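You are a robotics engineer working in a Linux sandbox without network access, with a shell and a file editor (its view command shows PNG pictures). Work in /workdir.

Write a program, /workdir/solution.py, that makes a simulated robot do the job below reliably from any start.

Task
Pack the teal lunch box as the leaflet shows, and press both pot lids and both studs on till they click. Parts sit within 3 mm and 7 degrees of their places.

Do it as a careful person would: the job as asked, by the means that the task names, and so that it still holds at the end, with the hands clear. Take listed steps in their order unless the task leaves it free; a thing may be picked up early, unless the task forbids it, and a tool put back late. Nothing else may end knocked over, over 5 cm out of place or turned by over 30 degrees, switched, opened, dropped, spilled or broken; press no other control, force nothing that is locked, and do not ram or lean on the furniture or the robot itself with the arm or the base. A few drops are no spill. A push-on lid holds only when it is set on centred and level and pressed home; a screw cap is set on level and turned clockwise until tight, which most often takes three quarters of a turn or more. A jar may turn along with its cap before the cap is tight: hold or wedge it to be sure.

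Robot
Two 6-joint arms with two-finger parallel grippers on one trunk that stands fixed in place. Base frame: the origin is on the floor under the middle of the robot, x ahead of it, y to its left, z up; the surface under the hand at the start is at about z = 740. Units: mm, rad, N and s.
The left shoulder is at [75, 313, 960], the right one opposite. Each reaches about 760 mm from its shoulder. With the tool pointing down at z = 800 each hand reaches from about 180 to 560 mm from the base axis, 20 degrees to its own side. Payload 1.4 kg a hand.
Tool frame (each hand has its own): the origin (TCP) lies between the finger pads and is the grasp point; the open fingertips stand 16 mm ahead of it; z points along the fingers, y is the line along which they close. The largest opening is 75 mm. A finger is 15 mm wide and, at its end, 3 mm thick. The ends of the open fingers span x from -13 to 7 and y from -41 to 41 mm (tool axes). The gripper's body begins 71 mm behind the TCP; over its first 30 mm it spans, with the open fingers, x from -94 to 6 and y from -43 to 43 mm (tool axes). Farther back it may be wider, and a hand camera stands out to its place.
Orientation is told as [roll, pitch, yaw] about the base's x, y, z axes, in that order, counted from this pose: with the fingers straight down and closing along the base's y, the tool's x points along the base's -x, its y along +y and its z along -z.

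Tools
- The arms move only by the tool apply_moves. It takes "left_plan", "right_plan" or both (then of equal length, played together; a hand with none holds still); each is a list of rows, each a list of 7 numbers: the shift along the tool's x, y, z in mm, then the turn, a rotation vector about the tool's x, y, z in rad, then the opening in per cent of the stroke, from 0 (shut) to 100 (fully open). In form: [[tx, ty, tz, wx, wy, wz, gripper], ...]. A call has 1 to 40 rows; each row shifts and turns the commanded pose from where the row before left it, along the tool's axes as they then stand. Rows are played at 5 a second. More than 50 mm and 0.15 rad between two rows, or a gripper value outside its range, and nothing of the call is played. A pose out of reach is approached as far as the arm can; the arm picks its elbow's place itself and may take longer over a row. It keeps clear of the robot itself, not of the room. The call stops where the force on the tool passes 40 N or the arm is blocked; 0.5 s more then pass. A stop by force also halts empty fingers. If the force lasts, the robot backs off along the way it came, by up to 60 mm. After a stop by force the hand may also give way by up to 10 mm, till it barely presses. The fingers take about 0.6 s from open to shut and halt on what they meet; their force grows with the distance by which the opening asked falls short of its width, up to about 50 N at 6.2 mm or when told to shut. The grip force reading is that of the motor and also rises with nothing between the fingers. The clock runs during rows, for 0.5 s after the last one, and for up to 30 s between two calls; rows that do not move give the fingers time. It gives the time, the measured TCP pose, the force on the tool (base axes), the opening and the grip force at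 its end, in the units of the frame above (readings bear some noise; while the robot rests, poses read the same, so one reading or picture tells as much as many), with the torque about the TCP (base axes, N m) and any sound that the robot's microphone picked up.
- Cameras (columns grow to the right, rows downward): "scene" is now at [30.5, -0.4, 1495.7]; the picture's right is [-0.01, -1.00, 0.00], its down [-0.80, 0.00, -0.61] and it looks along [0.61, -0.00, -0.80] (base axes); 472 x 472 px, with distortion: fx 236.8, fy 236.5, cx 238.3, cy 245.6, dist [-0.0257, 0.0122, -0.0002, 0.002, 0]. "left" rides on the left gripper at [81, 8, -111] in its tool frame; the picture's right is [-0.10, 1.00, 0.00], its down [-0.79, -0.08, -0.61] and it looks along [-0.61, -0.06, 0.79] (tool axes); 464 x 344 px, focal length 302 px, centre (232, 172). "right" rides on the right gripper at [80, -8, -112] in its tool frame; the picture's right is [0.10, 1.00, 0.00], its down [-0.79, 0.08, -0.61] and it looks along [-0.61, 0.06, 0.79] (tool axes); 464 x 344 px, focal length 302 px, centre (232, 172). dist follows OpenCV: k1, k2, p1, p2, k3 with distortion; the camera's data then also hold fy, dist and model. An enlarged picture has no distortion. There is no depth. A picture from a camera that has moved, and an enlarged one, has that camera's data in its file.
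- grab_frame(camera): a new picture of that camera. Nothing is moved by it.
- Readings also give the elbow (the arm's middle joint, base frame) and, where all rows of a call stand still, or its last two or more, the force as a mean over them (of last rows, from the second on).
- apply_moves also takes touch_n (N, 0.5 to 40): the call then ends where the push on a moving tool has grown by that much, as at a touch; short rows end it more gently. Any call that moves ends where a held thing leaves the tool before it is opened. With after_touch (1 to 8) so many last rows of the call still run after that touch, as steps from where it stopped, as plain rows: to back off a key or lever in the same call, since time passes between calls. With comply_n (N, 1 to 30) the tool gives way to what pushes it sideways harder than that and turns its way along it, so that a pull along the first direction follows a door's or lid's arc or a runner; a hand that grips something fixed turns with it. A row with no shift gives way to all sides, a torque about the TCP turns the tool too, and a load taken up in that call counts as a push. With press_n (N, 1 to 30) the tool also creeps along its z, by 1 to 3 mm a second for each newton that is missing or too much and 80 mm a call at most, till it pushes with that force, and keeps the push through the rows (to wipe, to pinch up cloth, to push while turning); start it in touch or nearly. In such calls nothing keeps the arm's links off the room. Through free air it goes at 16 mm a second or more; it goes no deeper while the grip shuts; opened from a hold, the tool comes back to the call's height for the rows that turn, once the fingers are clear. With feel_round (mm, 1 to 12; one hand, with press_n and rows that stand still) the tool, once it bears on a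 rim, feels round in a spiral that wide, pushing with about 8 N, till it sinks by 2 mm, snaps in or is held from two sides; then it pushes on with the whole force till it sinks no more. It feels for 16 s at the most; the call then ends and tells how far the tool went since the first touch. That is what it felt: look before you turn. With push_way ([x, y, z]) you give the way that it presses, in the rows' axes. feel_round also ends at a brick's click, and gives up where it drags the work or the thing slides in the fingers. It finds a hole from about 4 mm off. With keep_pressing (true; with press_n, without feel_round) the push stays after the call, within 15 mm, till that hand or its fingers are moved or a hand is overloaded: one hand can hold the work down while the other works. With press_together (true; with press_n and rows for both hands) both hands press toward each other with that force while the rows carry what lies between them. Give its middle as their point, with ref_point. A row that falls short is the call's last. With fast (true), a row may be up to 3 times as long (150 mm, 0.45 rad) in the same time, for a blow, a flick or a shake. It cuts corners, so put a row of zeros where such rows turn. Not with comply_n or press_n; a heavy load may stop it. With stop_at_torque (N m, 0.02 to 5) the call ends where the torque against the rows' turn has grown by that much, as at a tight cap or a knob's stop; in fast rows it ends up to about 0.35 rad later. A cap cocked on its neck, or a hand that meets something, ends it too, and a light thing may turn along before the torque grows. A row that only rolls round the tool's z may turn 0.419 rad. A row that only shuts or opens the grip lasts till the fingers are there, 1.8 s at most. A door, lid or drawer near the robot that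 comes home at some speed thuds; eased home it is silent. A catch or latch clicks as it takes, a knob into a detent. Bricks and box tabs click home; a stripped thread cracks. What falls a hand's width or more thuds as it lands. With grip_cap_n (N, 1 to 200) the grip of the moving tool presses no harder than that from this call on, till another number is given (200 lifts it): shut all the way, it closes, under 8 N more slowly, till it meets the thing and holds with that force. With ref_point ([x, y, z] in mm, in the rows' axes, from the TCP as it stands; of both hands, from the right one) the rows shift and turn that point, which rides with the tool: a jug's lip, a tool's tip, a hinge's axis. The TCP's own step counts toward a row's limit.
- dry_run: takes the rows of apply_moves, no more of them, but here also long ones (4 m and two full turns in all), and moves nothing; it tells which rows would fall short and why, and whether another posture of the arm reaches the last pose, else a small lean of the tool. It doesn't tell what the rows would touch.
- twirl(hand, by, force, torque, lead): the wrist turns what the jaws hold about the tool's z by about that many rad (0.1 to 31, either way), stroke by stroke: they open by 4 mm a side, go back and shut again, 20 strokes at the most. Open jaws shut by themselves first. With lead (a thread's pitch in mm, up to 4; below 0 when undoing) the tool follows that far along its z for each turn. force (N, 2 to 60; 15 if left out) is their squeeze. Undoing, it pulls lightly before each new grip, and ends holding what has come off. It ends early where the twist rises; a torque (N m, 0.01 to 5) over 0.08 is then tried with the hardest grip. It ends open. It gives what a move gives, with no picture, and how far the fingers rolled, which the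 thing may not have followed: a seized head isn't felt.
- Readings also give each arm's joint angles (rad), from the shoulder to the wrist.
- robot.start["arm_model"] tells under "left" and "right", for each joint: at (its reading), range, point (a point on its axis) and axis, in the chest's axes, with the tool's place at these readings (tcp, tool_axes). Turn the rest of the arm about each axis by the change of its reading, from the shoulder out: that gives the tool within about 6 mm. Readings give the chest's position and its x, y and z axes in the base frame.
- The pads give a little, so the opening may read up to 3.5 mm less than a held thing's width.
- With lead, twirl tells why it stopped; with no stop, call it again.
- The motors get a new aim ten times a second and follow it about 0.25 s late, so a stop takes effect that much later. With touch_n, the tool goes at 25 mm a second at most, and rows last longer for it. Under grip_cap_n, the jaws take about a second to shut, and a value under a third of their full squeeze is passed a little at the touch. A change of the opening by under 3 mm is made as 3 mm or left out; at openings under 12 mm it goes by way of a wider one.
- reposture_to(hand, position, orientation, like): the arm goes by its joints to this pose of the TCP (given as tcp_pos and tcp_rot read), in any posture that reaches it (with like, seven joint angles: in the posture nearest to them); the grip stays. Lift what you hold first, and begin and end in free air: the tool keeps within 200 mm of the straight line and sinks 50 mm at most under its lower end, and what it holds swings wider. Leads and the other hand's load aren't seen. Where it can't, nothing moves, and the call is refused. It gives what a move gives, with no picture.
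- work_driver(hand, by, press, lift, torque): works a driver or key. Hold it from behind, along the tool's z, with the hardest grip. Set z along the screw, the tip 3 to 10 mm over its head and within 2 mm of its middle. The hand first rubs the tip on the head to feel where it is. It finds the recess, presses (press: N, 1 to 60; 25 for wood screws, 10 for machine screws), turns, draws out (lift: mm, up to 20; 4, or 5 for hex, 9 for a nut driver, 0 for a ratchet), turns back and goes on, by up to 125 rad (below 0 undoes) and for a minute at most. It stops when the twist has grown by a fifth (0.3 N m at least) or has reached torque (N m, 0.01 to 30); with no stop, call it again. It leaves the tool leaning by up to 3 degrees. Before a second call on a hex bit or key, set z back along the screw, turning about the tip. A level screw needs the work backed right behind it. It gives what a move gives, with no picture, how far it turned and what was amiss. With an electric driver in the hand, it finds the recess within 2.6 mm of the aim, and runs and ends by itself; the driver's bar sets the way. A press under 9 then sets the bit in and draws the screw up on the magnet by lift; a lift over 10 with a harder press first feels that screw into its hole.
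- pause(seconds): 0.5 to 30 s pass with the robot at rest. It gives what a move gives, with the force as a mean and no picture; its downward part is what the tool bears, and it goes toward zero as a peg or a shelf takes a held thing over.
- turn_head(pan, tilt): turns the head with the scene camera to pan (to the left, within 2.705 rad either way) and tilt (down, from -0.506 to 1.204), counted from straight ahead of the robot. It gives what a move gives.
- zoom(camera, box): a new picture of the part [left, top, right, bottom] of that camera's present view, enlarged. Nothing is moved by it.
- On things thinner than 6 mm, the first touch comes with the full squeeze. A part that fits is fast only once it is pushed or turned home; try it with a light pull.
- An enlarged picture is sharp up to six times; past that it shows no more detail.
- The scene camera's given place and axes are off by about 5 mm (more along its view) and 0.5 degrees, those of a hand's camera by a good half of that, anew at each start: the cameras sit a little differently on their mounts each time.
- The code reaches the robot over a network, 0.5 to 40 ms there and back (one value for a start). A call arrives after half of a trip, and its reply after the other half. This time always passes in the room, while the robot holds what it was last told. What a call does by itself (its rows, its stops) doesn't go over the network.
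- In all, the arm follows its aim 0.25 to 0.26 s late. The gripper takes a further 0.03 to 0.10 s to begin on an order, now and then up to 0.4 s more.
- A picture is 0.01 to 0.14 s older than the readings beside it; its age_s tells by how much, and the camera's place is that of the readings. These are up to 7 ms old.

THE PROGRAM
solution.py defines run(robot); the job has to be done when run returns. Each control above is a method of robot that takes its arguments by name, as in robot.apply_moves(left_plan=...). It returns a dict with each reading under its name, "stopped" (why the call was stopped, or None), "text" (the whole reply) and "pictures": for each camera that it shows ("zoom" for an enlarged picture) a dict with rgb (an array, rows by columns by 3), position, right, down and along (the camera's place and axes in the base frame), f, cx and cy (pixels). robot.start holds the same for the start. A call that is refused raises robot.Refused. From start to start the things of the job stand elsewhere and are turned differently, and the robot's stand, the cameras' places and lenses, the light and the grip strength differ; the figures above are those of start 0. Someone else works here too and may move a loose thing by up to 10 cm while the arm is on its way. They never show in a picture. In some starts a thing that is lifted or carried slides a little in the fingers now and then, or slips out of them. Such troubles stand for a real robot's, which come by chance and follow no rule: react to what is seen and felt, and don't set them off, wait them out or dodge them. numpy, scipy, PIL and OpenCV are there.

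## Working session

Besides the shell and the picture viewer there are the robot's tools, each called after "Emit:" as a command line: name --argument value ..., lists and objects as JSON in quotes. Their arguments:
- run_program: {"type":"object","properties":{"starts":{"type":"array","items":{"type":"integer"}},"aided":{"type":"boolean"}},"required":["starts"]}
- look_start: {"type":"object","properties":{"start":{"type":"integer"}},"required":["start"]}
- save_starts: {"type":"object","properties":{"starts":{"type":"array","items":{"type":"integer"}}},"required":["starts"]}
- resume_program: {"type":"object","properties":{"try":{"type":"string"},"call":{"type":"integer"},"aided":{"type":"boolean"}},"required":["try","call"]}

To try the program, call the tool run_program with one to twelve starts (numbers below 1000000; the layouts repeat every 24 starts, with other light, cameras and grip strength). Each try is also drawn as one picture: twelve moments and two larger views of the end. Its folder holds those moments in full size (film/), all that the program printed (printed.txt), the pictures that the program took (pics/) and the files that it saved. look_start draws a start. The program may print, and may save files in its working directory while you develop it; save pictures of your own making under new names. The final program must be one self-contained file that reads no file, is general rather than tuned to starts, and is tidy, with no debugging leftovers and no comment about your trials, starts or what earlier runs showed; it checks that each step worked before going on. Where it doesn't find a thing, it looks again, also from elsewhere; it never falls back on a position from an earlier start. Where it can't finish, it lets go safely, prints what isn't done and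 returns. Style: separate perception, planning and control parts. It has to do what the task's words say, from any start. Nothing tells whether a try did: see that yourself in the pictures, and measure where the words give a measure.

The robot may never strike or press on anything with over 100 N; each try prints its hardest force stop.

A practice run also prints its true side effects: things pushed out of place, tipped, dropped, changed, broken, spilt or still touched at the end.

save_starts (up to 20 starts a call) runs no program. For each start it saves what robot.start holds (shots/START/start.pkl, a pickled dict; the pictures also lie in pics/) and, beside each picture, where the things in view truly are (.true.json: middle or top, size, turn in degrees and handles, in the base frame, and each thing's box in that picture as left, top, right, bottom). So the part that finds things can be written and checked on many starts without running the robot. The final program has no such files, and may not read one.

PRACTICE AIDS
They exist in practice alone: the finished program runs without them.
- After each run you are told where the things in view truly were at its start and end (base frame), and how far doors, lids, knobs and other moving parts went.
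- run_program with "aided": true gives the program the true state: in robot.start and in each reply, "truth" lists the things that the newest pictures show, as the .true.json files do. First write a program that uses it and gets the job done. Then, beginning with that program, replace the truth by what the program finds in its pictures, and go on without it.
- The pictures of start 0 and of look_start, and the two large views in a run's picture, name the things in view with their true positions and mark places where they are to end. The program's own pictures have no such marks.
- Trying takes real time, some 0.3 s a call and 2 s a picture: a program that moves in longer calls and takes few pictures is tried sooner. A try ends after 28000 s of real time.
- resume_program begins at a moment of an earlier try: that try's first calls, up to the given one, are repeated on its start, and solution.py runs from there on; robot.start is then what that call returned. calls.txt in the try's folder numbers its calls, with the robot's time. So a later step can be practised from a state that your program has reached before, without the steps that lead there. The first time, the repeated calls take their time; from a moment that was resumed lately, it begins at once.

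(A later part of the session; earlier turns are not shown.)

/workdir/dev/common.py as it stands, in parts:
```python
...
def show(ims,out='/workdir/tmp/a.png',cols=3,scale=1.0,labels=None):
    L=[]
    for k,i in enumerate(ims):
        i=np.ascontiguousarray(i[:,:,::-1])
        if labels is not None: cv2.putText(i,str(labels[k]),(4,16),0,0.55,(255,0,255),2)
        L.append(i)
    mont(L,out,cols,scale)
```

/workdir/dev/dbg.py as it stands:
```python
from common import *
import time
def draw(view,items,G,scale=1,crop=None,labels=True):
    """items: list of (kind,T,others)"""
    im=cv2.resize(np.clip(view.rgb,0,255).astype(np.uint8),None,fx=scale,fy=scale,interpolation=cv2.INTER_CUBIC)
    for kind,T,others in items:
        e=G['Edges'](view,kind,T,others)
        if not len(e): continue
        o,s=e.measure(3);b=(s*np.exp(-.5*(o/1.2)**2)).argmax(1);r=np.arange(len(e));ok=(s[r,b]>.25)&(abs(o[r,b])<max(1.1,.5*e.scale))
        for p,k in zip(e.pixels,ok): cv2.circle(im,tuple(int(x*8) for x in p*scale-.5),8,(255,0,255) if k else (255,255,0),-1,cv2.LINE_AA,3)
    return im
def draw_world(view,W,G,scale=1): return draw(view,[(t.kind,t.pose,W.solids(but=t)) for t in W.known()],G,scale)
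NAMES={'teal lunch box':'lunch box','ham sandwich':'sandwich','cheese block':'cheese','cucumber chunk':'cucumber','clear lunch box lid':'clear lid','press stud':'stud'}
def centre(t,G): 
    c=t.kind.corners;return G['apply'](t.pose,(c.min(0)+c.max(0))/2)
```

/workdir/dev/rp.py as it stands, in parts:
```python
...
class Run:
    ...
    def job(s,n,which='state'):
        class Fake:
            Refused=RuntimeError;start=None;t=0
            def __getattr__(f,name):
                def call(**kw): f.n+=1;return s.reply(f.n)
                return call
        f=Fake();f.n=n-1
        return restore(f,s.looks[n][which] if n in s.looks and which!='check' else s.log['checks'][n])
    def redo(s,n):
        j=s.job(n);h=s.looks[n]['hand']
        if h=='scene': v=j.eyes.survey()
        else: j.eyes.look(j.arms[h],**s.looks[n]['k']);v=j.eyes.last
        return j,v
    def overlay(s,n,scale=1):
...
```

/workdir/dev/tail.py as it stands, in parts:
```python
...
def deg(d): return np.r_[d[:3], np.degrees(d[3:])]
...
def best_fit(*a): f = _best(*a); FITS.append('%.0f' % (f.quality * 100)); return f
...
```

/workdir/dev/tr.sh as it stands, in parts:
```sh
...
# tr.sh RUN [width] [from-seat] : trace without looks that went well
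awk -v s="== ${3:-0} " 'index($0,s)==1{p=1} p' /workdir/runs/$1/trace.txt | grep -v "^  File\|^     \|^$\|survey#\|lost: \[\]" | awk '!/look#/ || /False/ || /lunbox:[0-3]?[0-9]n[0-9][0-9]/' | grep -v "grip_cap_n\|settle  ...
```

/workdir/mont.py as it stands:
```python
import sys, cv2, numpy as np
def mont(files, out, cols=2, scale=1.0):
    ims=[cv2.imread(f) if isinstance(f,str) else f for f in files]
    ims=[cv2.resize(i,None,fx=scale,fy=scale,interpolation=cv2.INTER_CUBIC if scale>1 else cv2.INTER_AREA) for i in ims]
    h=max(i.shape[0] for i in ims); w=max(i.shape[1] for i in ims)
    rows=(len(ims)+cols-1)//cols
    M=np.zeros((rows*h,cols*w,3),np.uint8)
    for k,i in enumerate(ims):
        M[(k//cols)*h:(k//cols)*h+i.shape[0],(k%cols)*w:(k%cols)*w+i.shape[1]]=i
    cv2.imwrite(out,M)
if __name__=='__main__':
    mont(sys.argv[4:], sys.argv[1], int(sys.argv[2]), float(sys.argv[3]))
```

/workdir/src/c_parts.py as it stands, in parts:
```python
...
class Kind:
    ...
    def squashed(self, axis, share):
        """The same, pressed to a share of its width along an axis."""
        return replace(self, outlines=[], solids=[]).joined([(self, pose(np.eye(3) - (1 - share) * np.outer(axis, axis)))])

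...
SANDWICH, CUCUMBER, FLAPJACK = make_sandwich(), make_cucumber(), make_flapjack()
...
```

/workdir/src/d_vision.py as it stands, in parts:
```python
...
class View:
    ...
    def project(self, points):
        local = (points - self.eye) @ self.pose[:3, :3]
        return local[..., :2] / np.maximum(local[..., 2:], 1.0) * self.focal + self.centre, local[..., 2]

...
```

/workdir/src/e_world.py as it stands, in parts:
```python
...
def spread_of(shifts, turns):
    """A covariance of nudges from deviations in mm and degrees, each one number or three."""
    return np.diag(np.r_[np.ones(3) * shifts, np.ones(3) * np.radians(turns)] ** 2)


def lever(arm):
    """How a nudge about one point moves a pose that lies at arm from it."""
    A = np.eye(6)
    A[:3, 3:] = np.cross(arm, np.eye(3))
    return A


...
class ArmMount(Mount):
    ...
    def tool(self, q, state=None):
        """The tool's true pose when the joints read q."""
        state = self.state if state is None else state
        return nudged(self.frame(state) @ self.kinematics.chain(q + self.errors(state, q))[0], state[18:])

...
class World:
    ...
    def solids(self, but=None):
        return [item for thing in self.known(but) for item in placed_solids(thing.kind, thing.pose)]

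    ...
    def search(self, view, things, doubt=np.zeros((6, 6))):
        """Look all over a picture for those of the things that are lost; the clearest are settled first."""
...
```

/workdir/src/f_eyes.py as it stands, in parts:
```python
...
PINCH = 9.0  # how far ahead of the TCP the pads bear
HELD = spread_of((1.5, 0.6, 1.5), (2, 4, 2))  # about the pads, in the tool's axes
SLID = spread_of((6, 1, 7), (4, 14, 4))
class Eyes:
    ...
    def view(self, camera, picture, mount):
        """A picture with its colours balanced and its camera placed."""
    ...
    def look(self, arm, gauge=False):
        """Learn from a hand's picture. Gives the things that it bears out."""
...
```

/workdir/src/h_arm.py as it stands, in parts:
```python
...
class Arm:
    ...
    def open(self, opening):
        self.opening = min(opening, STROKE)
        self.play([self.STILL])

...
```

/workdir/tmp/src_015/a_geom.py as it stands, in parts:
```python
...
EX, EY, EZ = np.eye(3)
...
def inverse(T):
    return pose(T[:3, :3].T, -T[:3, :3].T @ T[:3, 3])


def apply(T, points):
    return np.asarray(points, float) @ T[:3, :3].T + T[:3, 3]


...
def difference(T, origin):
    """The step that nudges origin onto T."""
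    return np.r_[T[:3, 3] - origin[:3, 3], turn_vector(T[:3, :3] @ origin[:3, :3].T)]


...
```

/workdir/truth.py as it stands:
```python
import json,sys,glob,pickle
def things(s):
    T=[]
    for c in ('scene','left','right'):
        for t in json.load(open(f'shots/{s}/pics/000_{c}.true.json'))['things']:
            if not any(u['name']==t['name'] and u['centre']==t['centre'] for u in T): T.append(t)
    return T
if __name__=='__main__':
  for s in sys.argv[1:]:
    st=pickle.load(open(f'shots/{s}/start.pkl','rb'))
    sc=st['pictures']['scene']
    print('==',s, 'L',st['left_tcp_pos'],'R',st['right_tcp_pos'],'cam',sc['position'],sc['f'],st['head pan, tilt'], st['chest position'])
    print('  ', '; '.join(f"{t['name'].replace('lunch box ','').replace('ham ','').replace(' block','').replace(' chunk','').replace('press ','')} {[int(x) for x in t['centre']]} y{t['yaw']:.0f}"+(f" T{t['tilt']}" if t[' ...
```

View /workdir/tmp/a.png

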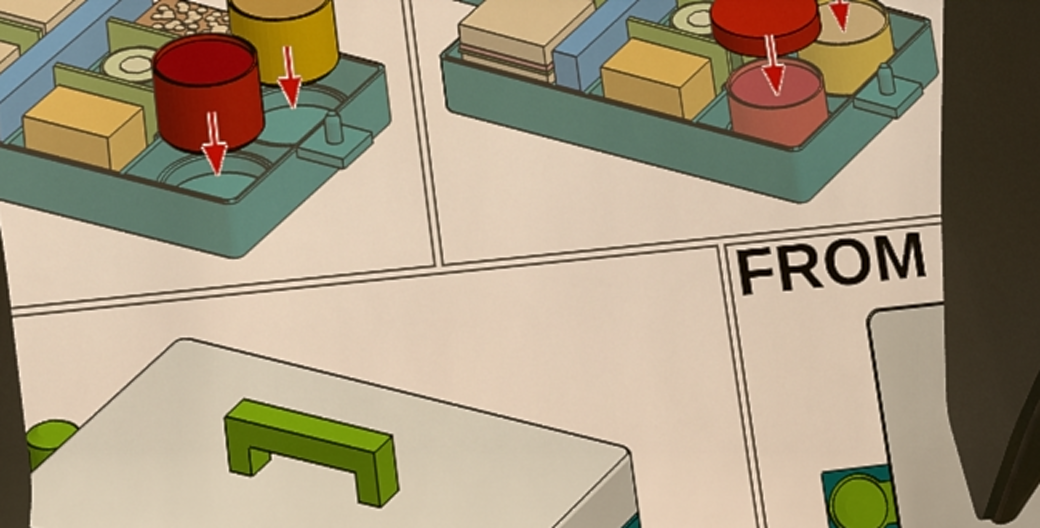

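```bash
cd /workdir && awk '/^== 4 /{p=1} /^== 9 /{p=0} p' runs/018_start1/trace.txt | grep -v "grip_cap\|lost: \[\]" | sed 's/fooboa:[0-9nd]* *//; s/lidboa:[0-9nd]* *//' | cut -c1-200; python3 - <<'E'
import json
d=json.load(open('start0/pics/000_scene.true.json')) if __import__('os').path.exists('start0/pics/000_scene.true.json') else json.load(open(__import__('glob').glob('shots/0/pics/*scene.true.json')[0]))
print(str(d)[:1500])
E
```

```text
== 4 sandwich @153 t=151.1
  take san0 left at [307. 398. 763.] w52 lean22 skew0 cost2.2 
  look#155 l cam3.6/0.3 san0:83 che:45n23
  look#163 l held[True 83 [-1.6 -0.1 -0.1 -0.2 -0.2  0.1]] cam0.1/0.1 
  look#165 l held[True 90 [ 0.4  0.2 -0.3 -0.3  0.5  0. ]] cam1.5/0.3 lunbox:80 
  look#169 l held[True 92 [-0.4  0.1  0.6  0.  -0.3 -0.1]] cam0.3/0.0 lunbox:75 
   place 2>4.2(0.7,-0.0)F1 3>4.1(0.7,-0.0)F1 2>3.0(1.4,-0.6)F-0 2>0.9(-0.7,0.3)F-1
   settle x3 miss 1.0/1.3 -> True
  look#178 l cam0.4/0.0 lunbox:73 san0:89
  sits False [-0.8 -2.1  0.4 -0.2 -0.1 -0.2]
== 4 sandwich @178 t=175.6
  take san0 left at [553.  83. 767.] w52 lean22 skew4 cost5.9 
  look#180 l cam0.1/0.0 lunbox:74 san0:32n37
   search [('san0', None)]
  look#182 l cam0.2/0.2 lunbox:75 
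== 5 sandwich @182 t=183.3
  take san1 left at [287. 264. 763.] w52 lean7 skew0 cost1.9 
  look#184 l cam0.6/0.3 san1:66 cuc:86
  look#191 l held[True 32/72 [  2.7  -0.4   8.2   1.4 -21.9   0.2]] cam0.5/0.2 cuc:91
  look#193 l held[True 63/66 [-0.6  0.2 -0.7 -0.1 -2.9  0.1]] cam0.8/0.5 lunbox:66d2 fla:68 cuc:85 yelpotlid:72
  look#196 l held[True 61/71 [-0.   0.1 -0.1 -0.3 -0.2  0.1]] cam1.0/0.2 lunbox:62 fla:67 cuc:75 yelpotlid:88
   place 2>6.4(0.6,-0.5)F6 -> False
  look#199 l held[True 65/64 [-1.3 -0.1  1.6 -0.3 -0.4 -0.6]] cam0.6/0.1 lunbox:60 fla:63 cuc:77 yelpotlid:88
   place 2>4.5(0.5,1.5)F2 3>4.4(0.5,1.5)F2 2>2.9(0.7,1.3)F2 2>2.9(0.8,1.2)F2 2>2.9(0.8,1.2)F2
   settle x4 miss 1.5/1.3 -> True
  look#209 l cam0.4/0.1 lunbox:58 san1:32n99 fla:63 cuc:81 yelpotlid:88 (1.0s)
   search [('san1', array([486.,  85., 771.]))]
  sits False [ -4.2   2.8   3.7  -1.1 -89.9  -0.9]
== 5 sandwich @209 t=217.4
  take san1 left at [486.  85. 771.] w46 lean7 skew0 cost7.6 VIA
  look#211 l cam1.0/0.1 lunbox:68 san1:68 fla:60 
  look#218 l held[True 76 [-1.1 -0.1 -1.1  0.4 -0.8  0.3]] cam0.6/0.1 lunbox:82 fla:57 yelpot:84d2 
  stopover [320. 266. 766.]
  look#220 l held[True 79 [-0.2 -0.   0.2 -0.1 -0.8  0.1]] cam1.1/0.5 cuc:94
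  look#226 l cam0.8/0.2 san1:78 cuc:94 fla:69
== 5 sandwich @226 t=239.9
  take san1 left at [320. 267. 766.] w52 lean45 skew0 cost3.8 
  look#228 l cam2.2/0.5 san1:70 cuc:82 fla:81
  look#236 l held[True 85 [ 1.3 -0.1  0.7  0.   0.4  0. ]] cam0.5/0.0 cuc:80 fla:87
  look#238 l held[True 82 [0.1 0.  0.2 0.4 0.4 0.2]] cam0.9/0.2 lunbox:69 fla:62
  look#242 l held[True 82 [-0.1  0.1 -0.1 -0.3 -0.2 -0.2]] cam0.5/0.1 lunbox:76 fla:61
   place 2>3.0(0.3,0.3)F2 -> True
  look#247 l cam0.4/0.0 lunbox:74 san1:82 fla:60
  sits True [-0.6 -0.5  0.5  0.1 -0.1  0.4]
== 6 cheese @247 t=264.4
  take che left at [488. 372. 774.] w32 lean52 skew0 cost6.5 VIA
  look#249 l cam0.6/0.1 che:49n46 yelpot:42n32 redpot:64
   search [('che', array([485., 362., 773.]))]
== 6 cheese @249 t=268.4
  take che left at [485. 362. 773.] w48 lean18 skew0 cost2.1 
  look#251 l cam0.9/0.1 che:60d12 redpot:78 yelpot:77 fla:67
== 6 cheese @251 t=274.5
  take che left at [488. 374. 773.] w48 lean16 skew0 cost2.0 
  look#253 l cam0.6/0.1 che:75 redpot:76 yelpot:84 fla:81
  look#260 l held[True 63/65 [-0.8  0.2  0.6 -0.4 -0.7  0.2]] cam0.5/0.1 redpot:76 yelpot:71 fla:80
  look#262 l held[True 95 [-0.  -0.1  0.2 -0.   0.3 -0.1]] cam0.7/0.2 lunbox:67 
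  look#266 l held[True 95 [ 0.1  0.  -0.1 -0.1  0.4 -0.3]] cam0.3/0.1 lunbox:67 
   place 2>3.4(0.2,0.3)F1 -> True
  look#271 l cam0.3/0.0 lunbox:66 che:91 
  sits True [-0.8  0.6  0.4 -0.1 -0.2  0.1]
== 7 cucumber @271 t=295.8
  take cuc right at [363. 163. 762.] w35 lean22 skew0 cost0.6 
  look#274 r cam1.7/0.6 lunbox:72 cuc:78 fla:82
  look#282 r held[True 91 [ 0.4  0.3 -1.7 -0.5 -0.7 -0.4]] cam0.5/0.1 lunbox:72 fla:74
  look#284 r held[True 70/70 [ 0.1  0.1  0.1 -0.1  0.   0.5]] cam2.8/0.3 lunbox:68 
  look#287 r held[True 57/51 [-1.4 -0.5  1.5  1.1 -0.9 -0. ]] cam0.8/0.1 lunbox:65 
   settle x3 miss 0.8/1.5
   place 2>4.0(-0.3,0.4)F2 -> True
  look#295 r cam0.3/0.0 lunbox:67 cuc:59d2 
  sits False [-2.  -2.5  0.  -0.4  0.1  0. ]
== 7 cucumber @295 t=326.7
  take cuc right at [517.   0. 766.] w35 lean22 skew0 cost1.3 
  look#297 r cam0.5/0.1 lunbox:66 cuc:55 
  look#305 r held[True 81 [ 0.4 -0.1 -0.6  0.7 -1.1 -0.5]] cam0.2/0.0 lunbox:72 
  look#307 r held[True 74 [ 0.1 -0.1  0.6  0.1 -0.1  0. ]] cam0.5/0.1 lunbox:57 
  look#310 r held[True 55/57 [ 0.5  2.1 -0.5 -2.9  0.5  1.5]] cam0.4/0.0 lunbox:65 
   place 2>3.2(-1.1,-0.2)F1 2>3.1(-1.2,-0.2)F0 2>1.8(0.1,0.8)F-0 -> True
  look#319 r cam0.1/0.1 lunbox:60d2 cuc:53d4 (1.1s)
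  sits False [ 4.1  2.8  0.3  0.  -0.  -0. ]
== 7 cucumber @319 t=349.6
  take cuc right at [521.  -6. 766.] w35 lean23 skew0 cost0.9 
  look#321 r cam0.6/0.0 lunbox:63 cuc:50 
  look#328 r held[True 68/71 [ 0.3  0.2 -2.5 -0.1 -0.7  0.1]] cam0.0/0.0 lunbox:61 
  look#330 r held[True 72 [ 0.1  0.1 -0.1 -0.2  0.2  0.1]] cam0.4/0.1 lunbox:58d3 
  look#334 r held[True 55/54 [-1.7 -0.2  2.1  0.7 -1.1 -0.2]] cam0.3/0.1 lunbox:61 
   place 2>3.7(-0.7,-0.8)F0 3>3.5(-0.6,-0.5)F0 -> True
  look#342 r cam0.3/0.0 lunbox:67d2 cuc:49n61 
   search [('cuc', array([558.,   3., 761.]))]
  sits False [ -4.6  39.8  -4.7   0.  -90.    0. ]
== 7 cucumber @342 t=372.1
  TROUBLE no cucumber is found that can be taken
GIVE UP cucumber
== 8 flapjack @343 t=377.8
  TROUBLE no flapjack is found that can be taken
  survey#346 cam0.3/0.0 lunbox:69 clelid:87 redpot:72 yelpot:83 redpotlid:93 yelpotlid:96 fla:82 cuc:3n35 stu0:85 stu1:87
   search [('cuc', None)]
   lost: ['cuc'] 1.4s
== 8 flapjack @354 t=380.1
  take fla left at [468. 196. 772.] w48 lean37 skew0 cost3.0 
  look#356 l cam0.6/0.2 lunbox:89 fla:80 yelpot:66 redpot:59
  look#363 l held[True 69/72 [-1.  -0.1  0.1  0.6 -1.2  0.5]] cam0.4/0.1 lunbox:86 yelpot:63 redpot:61
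  look#365 l held[True 74 [ 0.  -0.   0.1 -0.  -0.1  0. ]] cam1.3/0.3 lunbox:78d2 
  look#369 l held[True 66/69 [ 1.   0.1  0.7 -0.6  3.9 -0.2]] cam0.4/0.1 lunbox:63 
   place 2>4.9(1.1,-0.5)F1 3>4.9(1.0,-0.4)F1 2>3.4(0.2,-0.3)F0 -> True
  look#377 l cam0.6/0.1 lunbox:70 fla:59 
  sits True [-1.1  1.4  0.1 -0.  -0.3  1.5]
{'time_s': 0.0, 'things': [{'name': 'teal lunch box', 'centre': [513.0, 111.0, 765.0], 'size': [270.0, 146.0, 50.0], 'yaw': -93.0, 'tilt': 0, 'foot_top_z': [740.0, 790.0], 'box': [171, 244, 243, 285]}, {'name': 'ice pack', 'centre': [618.0, 487.0, 775.0], 'size': [138.0, 15.0, 50.0], 'yaw': -90.0, 'tilt': 0, 'foot_top_z': [750.0, 800.0], 'box': [94, 234, 134, 243]}, {'name': 'divider', 'centre': [546.0, 315.0, 775.0], 'size': [61.0, 3.0, 50.0], 'yaw': -90.0, 'tilt': 3, 'foot_top_z': [750.0, 800.0], 'box': [144, 249, 163, 257]}, {'name': 'divider', 'centre': [581.0, 315.0, 775.0], 'size': [61.0, 3.0, 50.0], 'yaw': -90.0, 'tilt': 3, 'foot_top_z': [750.0, 800.0], 'box': [146, 241, 165, 249]}, {'name': 'divider', 'centre': [616.0, 315.0, 775.0], 'size': [61.0, 3.0, 50.0], 'yaw': -90.0, 'tilt': 3, 'foot_top_z': [750.0, 800.0], 'box': [148, 235, 167, 242]}, {'name': 'ham sandwich', 'centre': [531.0, 603.0, 769.0], 'size': [52.0, 52.0, 46.0], 'yaw': 77.0, 'tilt': 12, 'foot_top_z': [740.0, 798.0], 'box': [65, 249, 90, 267]}, {'name': 'ham sandwich', 'centre': [368.0, 158.0, 763.0], 'size': [52.0, 52.0, 46.0], 'yaw': -69.0, 'tilt': 0, 'foot_top_z': [740.0, 786.0], 'box': [181, 288, 201, 311]}, {'name': 'cheese block', 'centre': [685.0, 529.0, 762.0], 'size': [48.0, 32.0, 44.0], 'yaw': 81.0, 'tilt': 0, 'foot_top_z': [740.0, 784.0], 'box': [102, 222, 120, 234]}, {'name': 'flapjack', 'centre': [458.0, 307.0, 771.0], 'size': [48.0, 32.0, 43.0], 'yaw': -90.0, 'tilt':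 0, 'foot_top_z': [750.
```

```bash
cd /workdir/dev && export OMP_NUM_THREADS=1 OPENBLAS_NUM_THREADS=1 && python3 rp.py 018_start1 180 196 209 287 295 310 c=3 s=1
```

```text
(no output)
```

View /workdir/tmp/a.png

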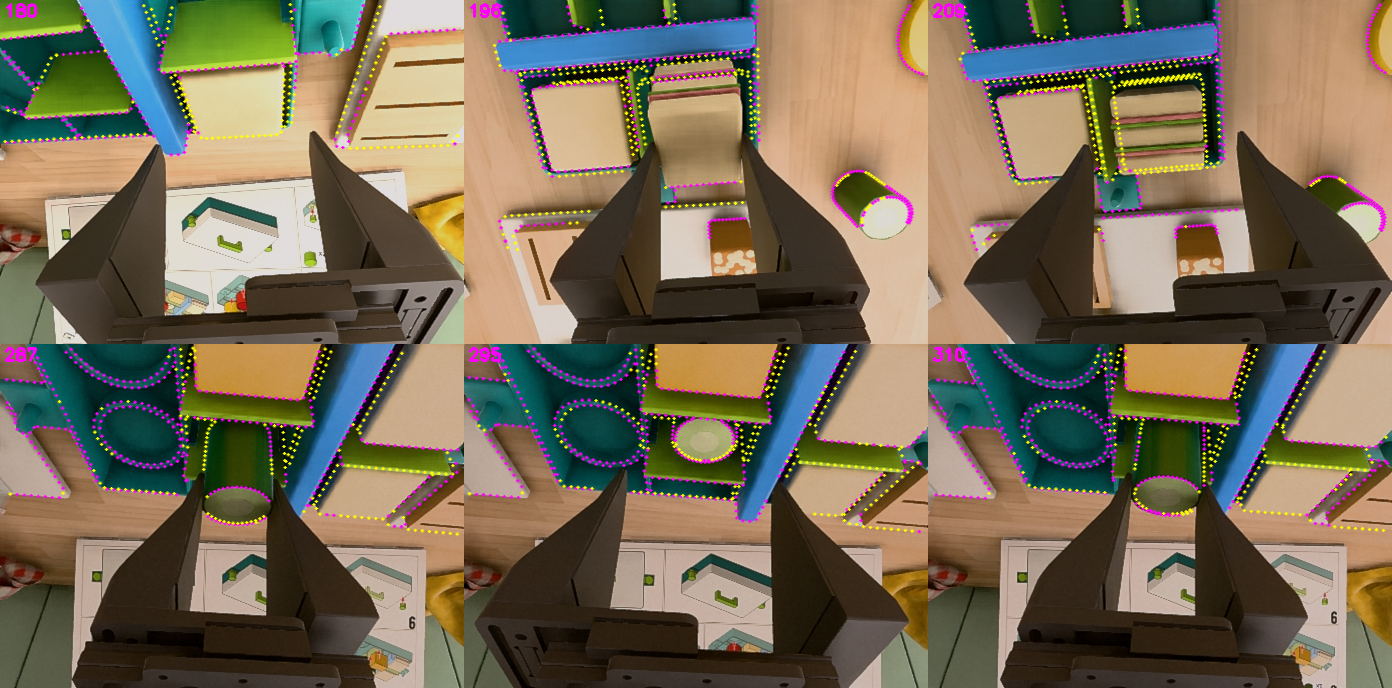

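```bash
cd /workdir/dev && export OMP_NUM_THREADS=1 OPENBLAS_NUM_THREADS=1 && python3 - <<'E'
from rp import *
R=Run('018_start1')
ims=[R.overlay(n,2)[60:480,270:690] for n in (184,191,199)]+[R.overlay(163,2)[60:480,270:690]]
show(ims,cols=4,labels=[184,191,199,163])
j=R.job(191);t=j.arms['left'].load;print(t.taken.round(2)); print(inverse(t.taken).round(2),j.arms['left'].width)
j=R.job(163);t=j.arms['left'].load;print(inverse(t.taken).round(2),j.arms['left'].width)
E
cd ..; python3 truth.py 1 | grep -i "sandw\|cheese"
```

```text
[[ 1.  -0.  -0.1  2.4]
 [-0.  -1.   0.  -0. ]
 [-0.1  0.  -1.  21.9]
 [ 0.   0.   0.   1. ]]
[[ 1.  -0.  -0.1  0.6]
 [-0.  -1.   0.  -0. ]
 [-0.1  0.  -1.  22.1]
 [ 0.   0.   0.   1. ]] 42.8
[[-0.9  0.   0.4 -3.1]
 [ 0.   1.  -0.   0. ]
 [-0.4  0.  -0.9 21.7]
 [ 0.   0.   0.   1. ]] 45.1
   teal lunch box [515, 12, 765] y-90; ice pack [573, 510, 765] y177; divider [552, 207, 775] y-91 T3; divider [587, 206, 775] y-91 T3; divider [622, 206, 775] y-91 T3; sandwich [281, 267, 763] y76; sandwich [301, 401, 763] y162; cheese [484, 377, 772] y55; flapjack [463, 200, 771] y-91; cucumber [359, 166, 762] y-130; red pot [568, 366, 771] y-128; yellow pot [549, 285, 771] y-91; clear lid [566, -303, 778] y-90; red pot lid [452, -188, 756] y-90; yellow pot lid [311, 50, 746] y41; stud [308, -371, 750] y-134
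```

View /workdir/tmp/a.png

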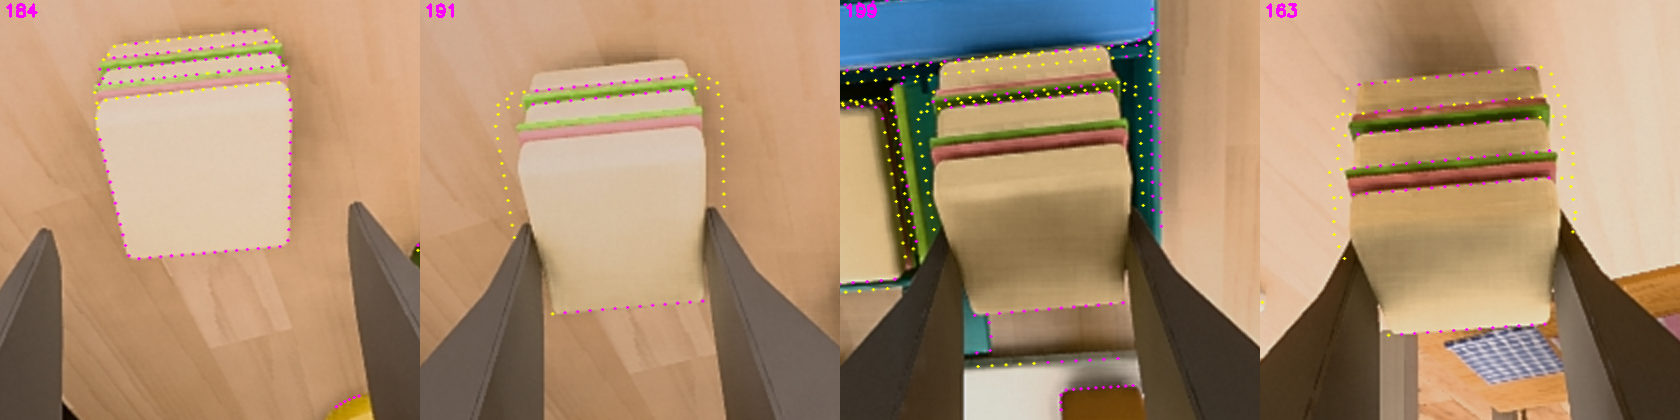

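```bash
cd /workdir/dev && cat dbg.py common.py | head -60; export OMP_NUM_THREADS=1 OPENBLAS_NUM_THREADS=1 && cat > hv.py <<'E'
from rp import *
def held_view(R,n):
    j=R.job(n);arm=j.arms[R.looks[n]['hand']];got={}
    def grab(view,tool,thing,opening): got.update(view=view,tool=tool,thing=thing,opening=opening,n=len(view.in_the_way));raise StopIteration
    j.eyes.follow_load=grab
    try: j.eyes.look(arm)
    except StopIteration: pass
    del j.eyes.follow_load
    return j,arm,got['view'],got['tool'],got['thing'],got['opening']
if __name__=='__main__':
    R=Run('018_start1');j,arm,v,tool,t,w=held_view(R,191)
    kind=t.kind.squashed(t.taken[1,:3],(w+.3)/t.width);E=tool@t.taken
    A=lever(E[:3,3]-apply(tool,PINCH*EZ))@block_diag(tool[:3,:3],tool[:3,:3])
    f=best_fit(v,kind,E,A@HELD@A.T,[],3);print(f.quality,f.count,deg(difference(inverse(tool)@f.pose,t.taken)))
    ims=[draw(v,[(kind,T,[])],globals(),3)[120:660,450:1020] for T in (E,f.pose)]
    show(ims,cols=2)
    hsv=cv2.cvtColor(v.rgb/255,cv2.COLOR_RGB2HSV)
    for y in range(54,110,2): print(y,hsv[y,228].round(2),end=' ')
E
python3 hv.py
```

```text
from common import *
import time
def draw(view,items,G,scale=1,crop=None,labels=True):
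    """items: list of (kind,T,others)"""
    im=cv2.resize(np.clip(view.rgb,0,255).astype(np.uint8),None,fx=scale,fy=scale,interpolation=cv2.INTER_CUBIC)
    for kind,T,others in items:
        e=G['Edges'](view,kind,T,others)
        if not len(e): continue
        o,s=e.measure(3);b=(s*np.exp(-.5*(o/1.2)**2)).argmax(1);r=np.arange(len(e));ok=(s[r,b]>.25)&(abs(o[r,b])<max(1.1,.5*e.scale))
        for p,k in zip(e.pixels,ok): cv2.circle(im,tuple(int(x*8) for x in p*scale-.5),8,(255,0,255) if k else (255,255,0),-1,cv2.LINE_AA,3)
    return im
def draw_world(view,W,G,scale=1): return draw(view,[(t.kind,t.pose,W.solids(but=t)) for t in W.known()],G,scale)
NAMES={'teal lunch box':'lunch box','ham sandwich':'sandwich','cheese block':'cheese','cucumber chunk':'cucumber','clear lunch box lid':'clear lid','press stud':'stud'}
def centre(t,G): 
    c=t.kind.corners;return G['apply'](t.pose,(c.min(0)+c.max(0))/2)
import sys,glob,json,pickle,os
sys.path.insert(0,'/workdir')
def load_src(*names,g=None):
    g=g if g is not None else {}
    for n in ('_head',)+names:
        f=f'/workdir/src/{n}.py'
        exec(compile(open(f).read(),f,'exec'),g)
    return g
import cv2, numpy as np
from scipy.optimize import least_squares
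np.set_printoptions(precision=2,suppress=True,linewidth=220)
def old_pics(run):
    log=pickle.load(open(run+'/log.pkl','rb'))
    fs=sorted(f for f in glob.glob(run+'/pics/*.png') if not os.path.basename(f).startswith('000'))
    E=[e for e in log[1:] if e['pictures']]
    assert len(E)==len(fs),(len(E),len(fs))
    out=[]
    for e,f in zip(E,fs):
        d=dict(list(e['pictures'].values())[0]);d['rgb']=cv2.imread(f)[:,:,::-1].copy();d['camera']=e['kw']['camera'];d['state']=e['state'];d['file']=f;d['cmd']=e['cmd'];d['zoom']=e['call']=='zoom'
        out.append(d)
    return log,out
def new_pics(run):
    log=pickle.load(open(run+'/log.pkl','rb'))
    out=[]
    for e in log[1:]:
        if e['pictures']:
            d=dict(list(e['pictures'].values())[0]);d['camera']=e['kw']['camera'];d['state']=e['state'];d['cmd']=e['cmd'];d['zoom']=e['call']=='zoom';out.append(d)
    return log,out
from mont import mont
def show(ims,out='/workdir/tmp/a.png',cols=3,scale=1.0,labels=None):
    L=[]
    for k,i in enumerate(ims):
        i=np.ascontiguousarray(i[:,:,::-1])
        if labels is not None: cv2.putText(i,str(labels[k]),(4,16),0,0.55,(255,0,255),2)
        L.append(i)
    mont(L,out,cols,scale)
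0.31996695283395976 111 [ 1.9 -0.7  2.4  0.  -7.4 -0.1]
54 [28.7  0.5  0.7] 56 [28.1  0.5  0.7] 58 [27.8  0.5  0.6] 60 [29.2  0.5  0.6] 62 [30.4  0.5  0.6] 64 [31.6  0.3  0.8] 66 [29.4  0.3  0.8] 68 [29.3  0.2  0.8] 70 [26.3  0.2  0.9] 72 [32.6  0.3  0.8] 74 [71.5  0.5  0.8] 76 [75.8  0.7  0.6] 78 [58.8  0.4  0.7] 80 [32.   0.2  0.8] 82 [28.6  0.2  0.8] 84 [27.9  0.2  0.8] 86 [38.   0.2  0.8] 88 [76.   0.4  0.8] 90 [65.9  0.4  0.8] 92 [11.8  0.3  0.8] 94 [3.3 0.3 0.8] 96 [11.4  0.4  0.8] 98 [25.1  0.2  0.9] 100 [28.4  0.2  0.9] 102 [27.7  0.2  0.9] 104 [27.7  0.2  0.9] 106 [27.5  0.2  0.9] 108 [28.9  0.2  0.8] 
```

View /workdir/tmp/a.png

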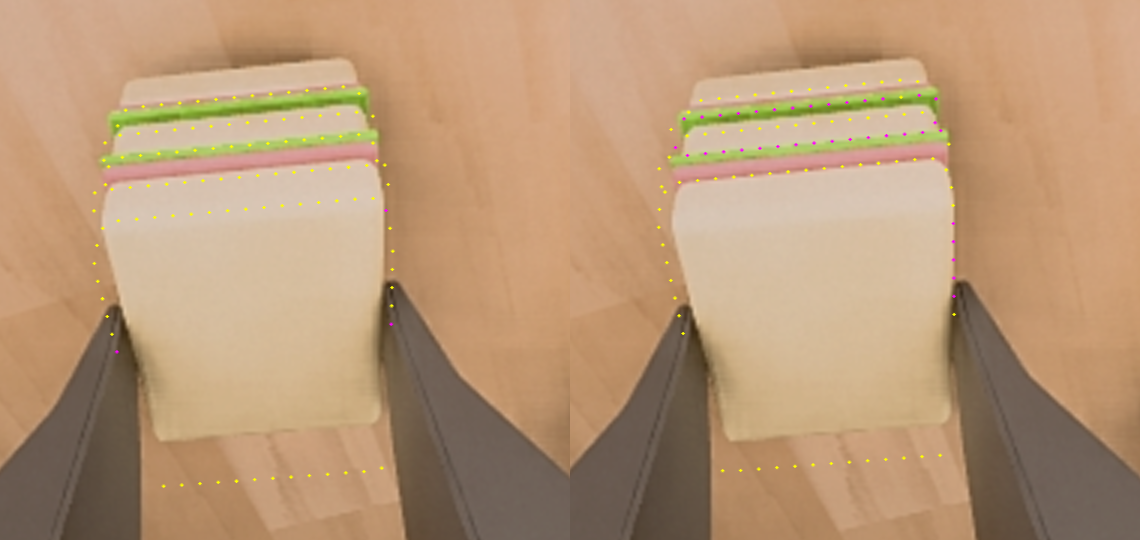

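```bash
cd /workdir/dev && export OMP_NUM_THREADS=1 OPENBLAS_NUM_THREADS=1 && python3 - <<'E'
from hv import *
R=Run('018_start1');ims=[]
def wire(im,v,kind,T,s):
    for c,col,st in kind.outlines:
        p,_=v.project(apply(T,c));h=cv2.convexHull(np.int32((p*s-.5)*8));cv2.polylines(im,[h],True,(0,0,255),1,cv2.LINE_AA,3)
    return im
for n in (191,199):
    j,arm,v,tool,t,w=held_view(R,n);t.taken=R.job(191).arms['left'].load.taken
    kind=t.kind.squashed(t.taken[1,:3],(w+.3)/t.width);E=tool@t.taken
    A=lever(E[:3,3]-apply(tool,PINCH*EZ))@block_diag(tool[:3,:3],tool[:3,:3])
    for S in (SLID,spread_of((6,1,7),(2,2,2))):
        f=best_fit(v,kind,E,A@S@A.T,[],16);print(n,round(f.quality,2),f.count,deg(difference(inverse(tool)@f.pose,t.taken)))
        ims.append(wire(draw(v,[(kind,f.pose,[])],globals(),2),v,kind,f.pose,2)[60:400,320:660])
show(ims,cols=4)
E
```

```text
191 0.72 68 [  2.7  -0.4   8.2   1.4 -21.9   0.2]
191 0.62 115 [ 0.3 -0.1 12.6  0.9  0.2  0.3]
199 0.8 119 [ 5.2 -0.3  4.1  0.9 11.8  0. ]
199 0.83 118 [ 5.1 -0.2  4.2  0.8 11.4 -0. ]
```

View /workdir/tmp/a.png

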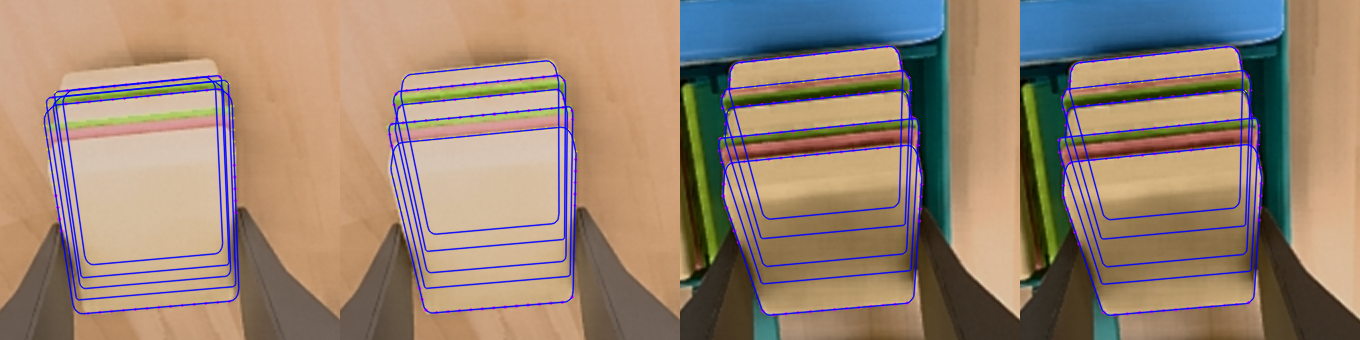

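```bash
cd /workdir && python3 - <<'E'
import re,glob
for f in sorted(glob.glob('runs/01[3-8]*/trace.txt')):
    cur=''
    for l in open(f):
        if l.startswith('  take'): cur=l.strip()[:60]
        m=re.search(r'look#(\d+) . held\[(\w+) ([\d/]*) \[(.*?)\]',l)
        if m:
            d=list(map(float,m[4].split()))
            if max(map(abs,d[:3]))>2.6 or max(map(abs,d[3:]))>4.5 or m[2]=='False': print(f[5:15],m[1],m[2],m[3],d,'|',cur[5:])
E
```

```text
018_start1 191 True 32/72 [2.7, -0.4, 8.2, 1.4, -21.9, 0.2] | san1 left at [287. 264. 763.] w52 lean7 skew0 cost1.9
018_start3 86 True 95 [-1.7, 0.4, -3.1, -1.5, -0.8, -0.2] | div1 left at [561. 163. 775.] w61 lean25 skew0 cost1.3
```

```bash
cd /workdir/dev && export OMP_NUM_THREADS=1 OPENBLAS_NUM_THREADS=1 && python3 - <<'E'
from hv import *
R=Run('018_start1');ims=[]
for n in (287,334):
    j,arm,v,tool,t,w=held_view(R,n);t.taken=R.job(n).arms[arm.hand].load.grip
    kind=t.kind.squashed(t.taken[1,:3],(w+.3)/t.width);E=tool@t.taken
    ims.append(draw(v,[(kind,E,j.world.solids())],globals(),3)[180:570,560:880])
for n in (319,342):
    j,v=R.redo(n);t=[t for t in j.world.things if t.kind is CUCUMBER][0]
    ims.append(draw(v,[(t.kind,t.pose,j.world.solids(but=t))],globals(),3)[120:510,560:880])
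show(ims,cols=4)
E
```

```text
(no output)
```

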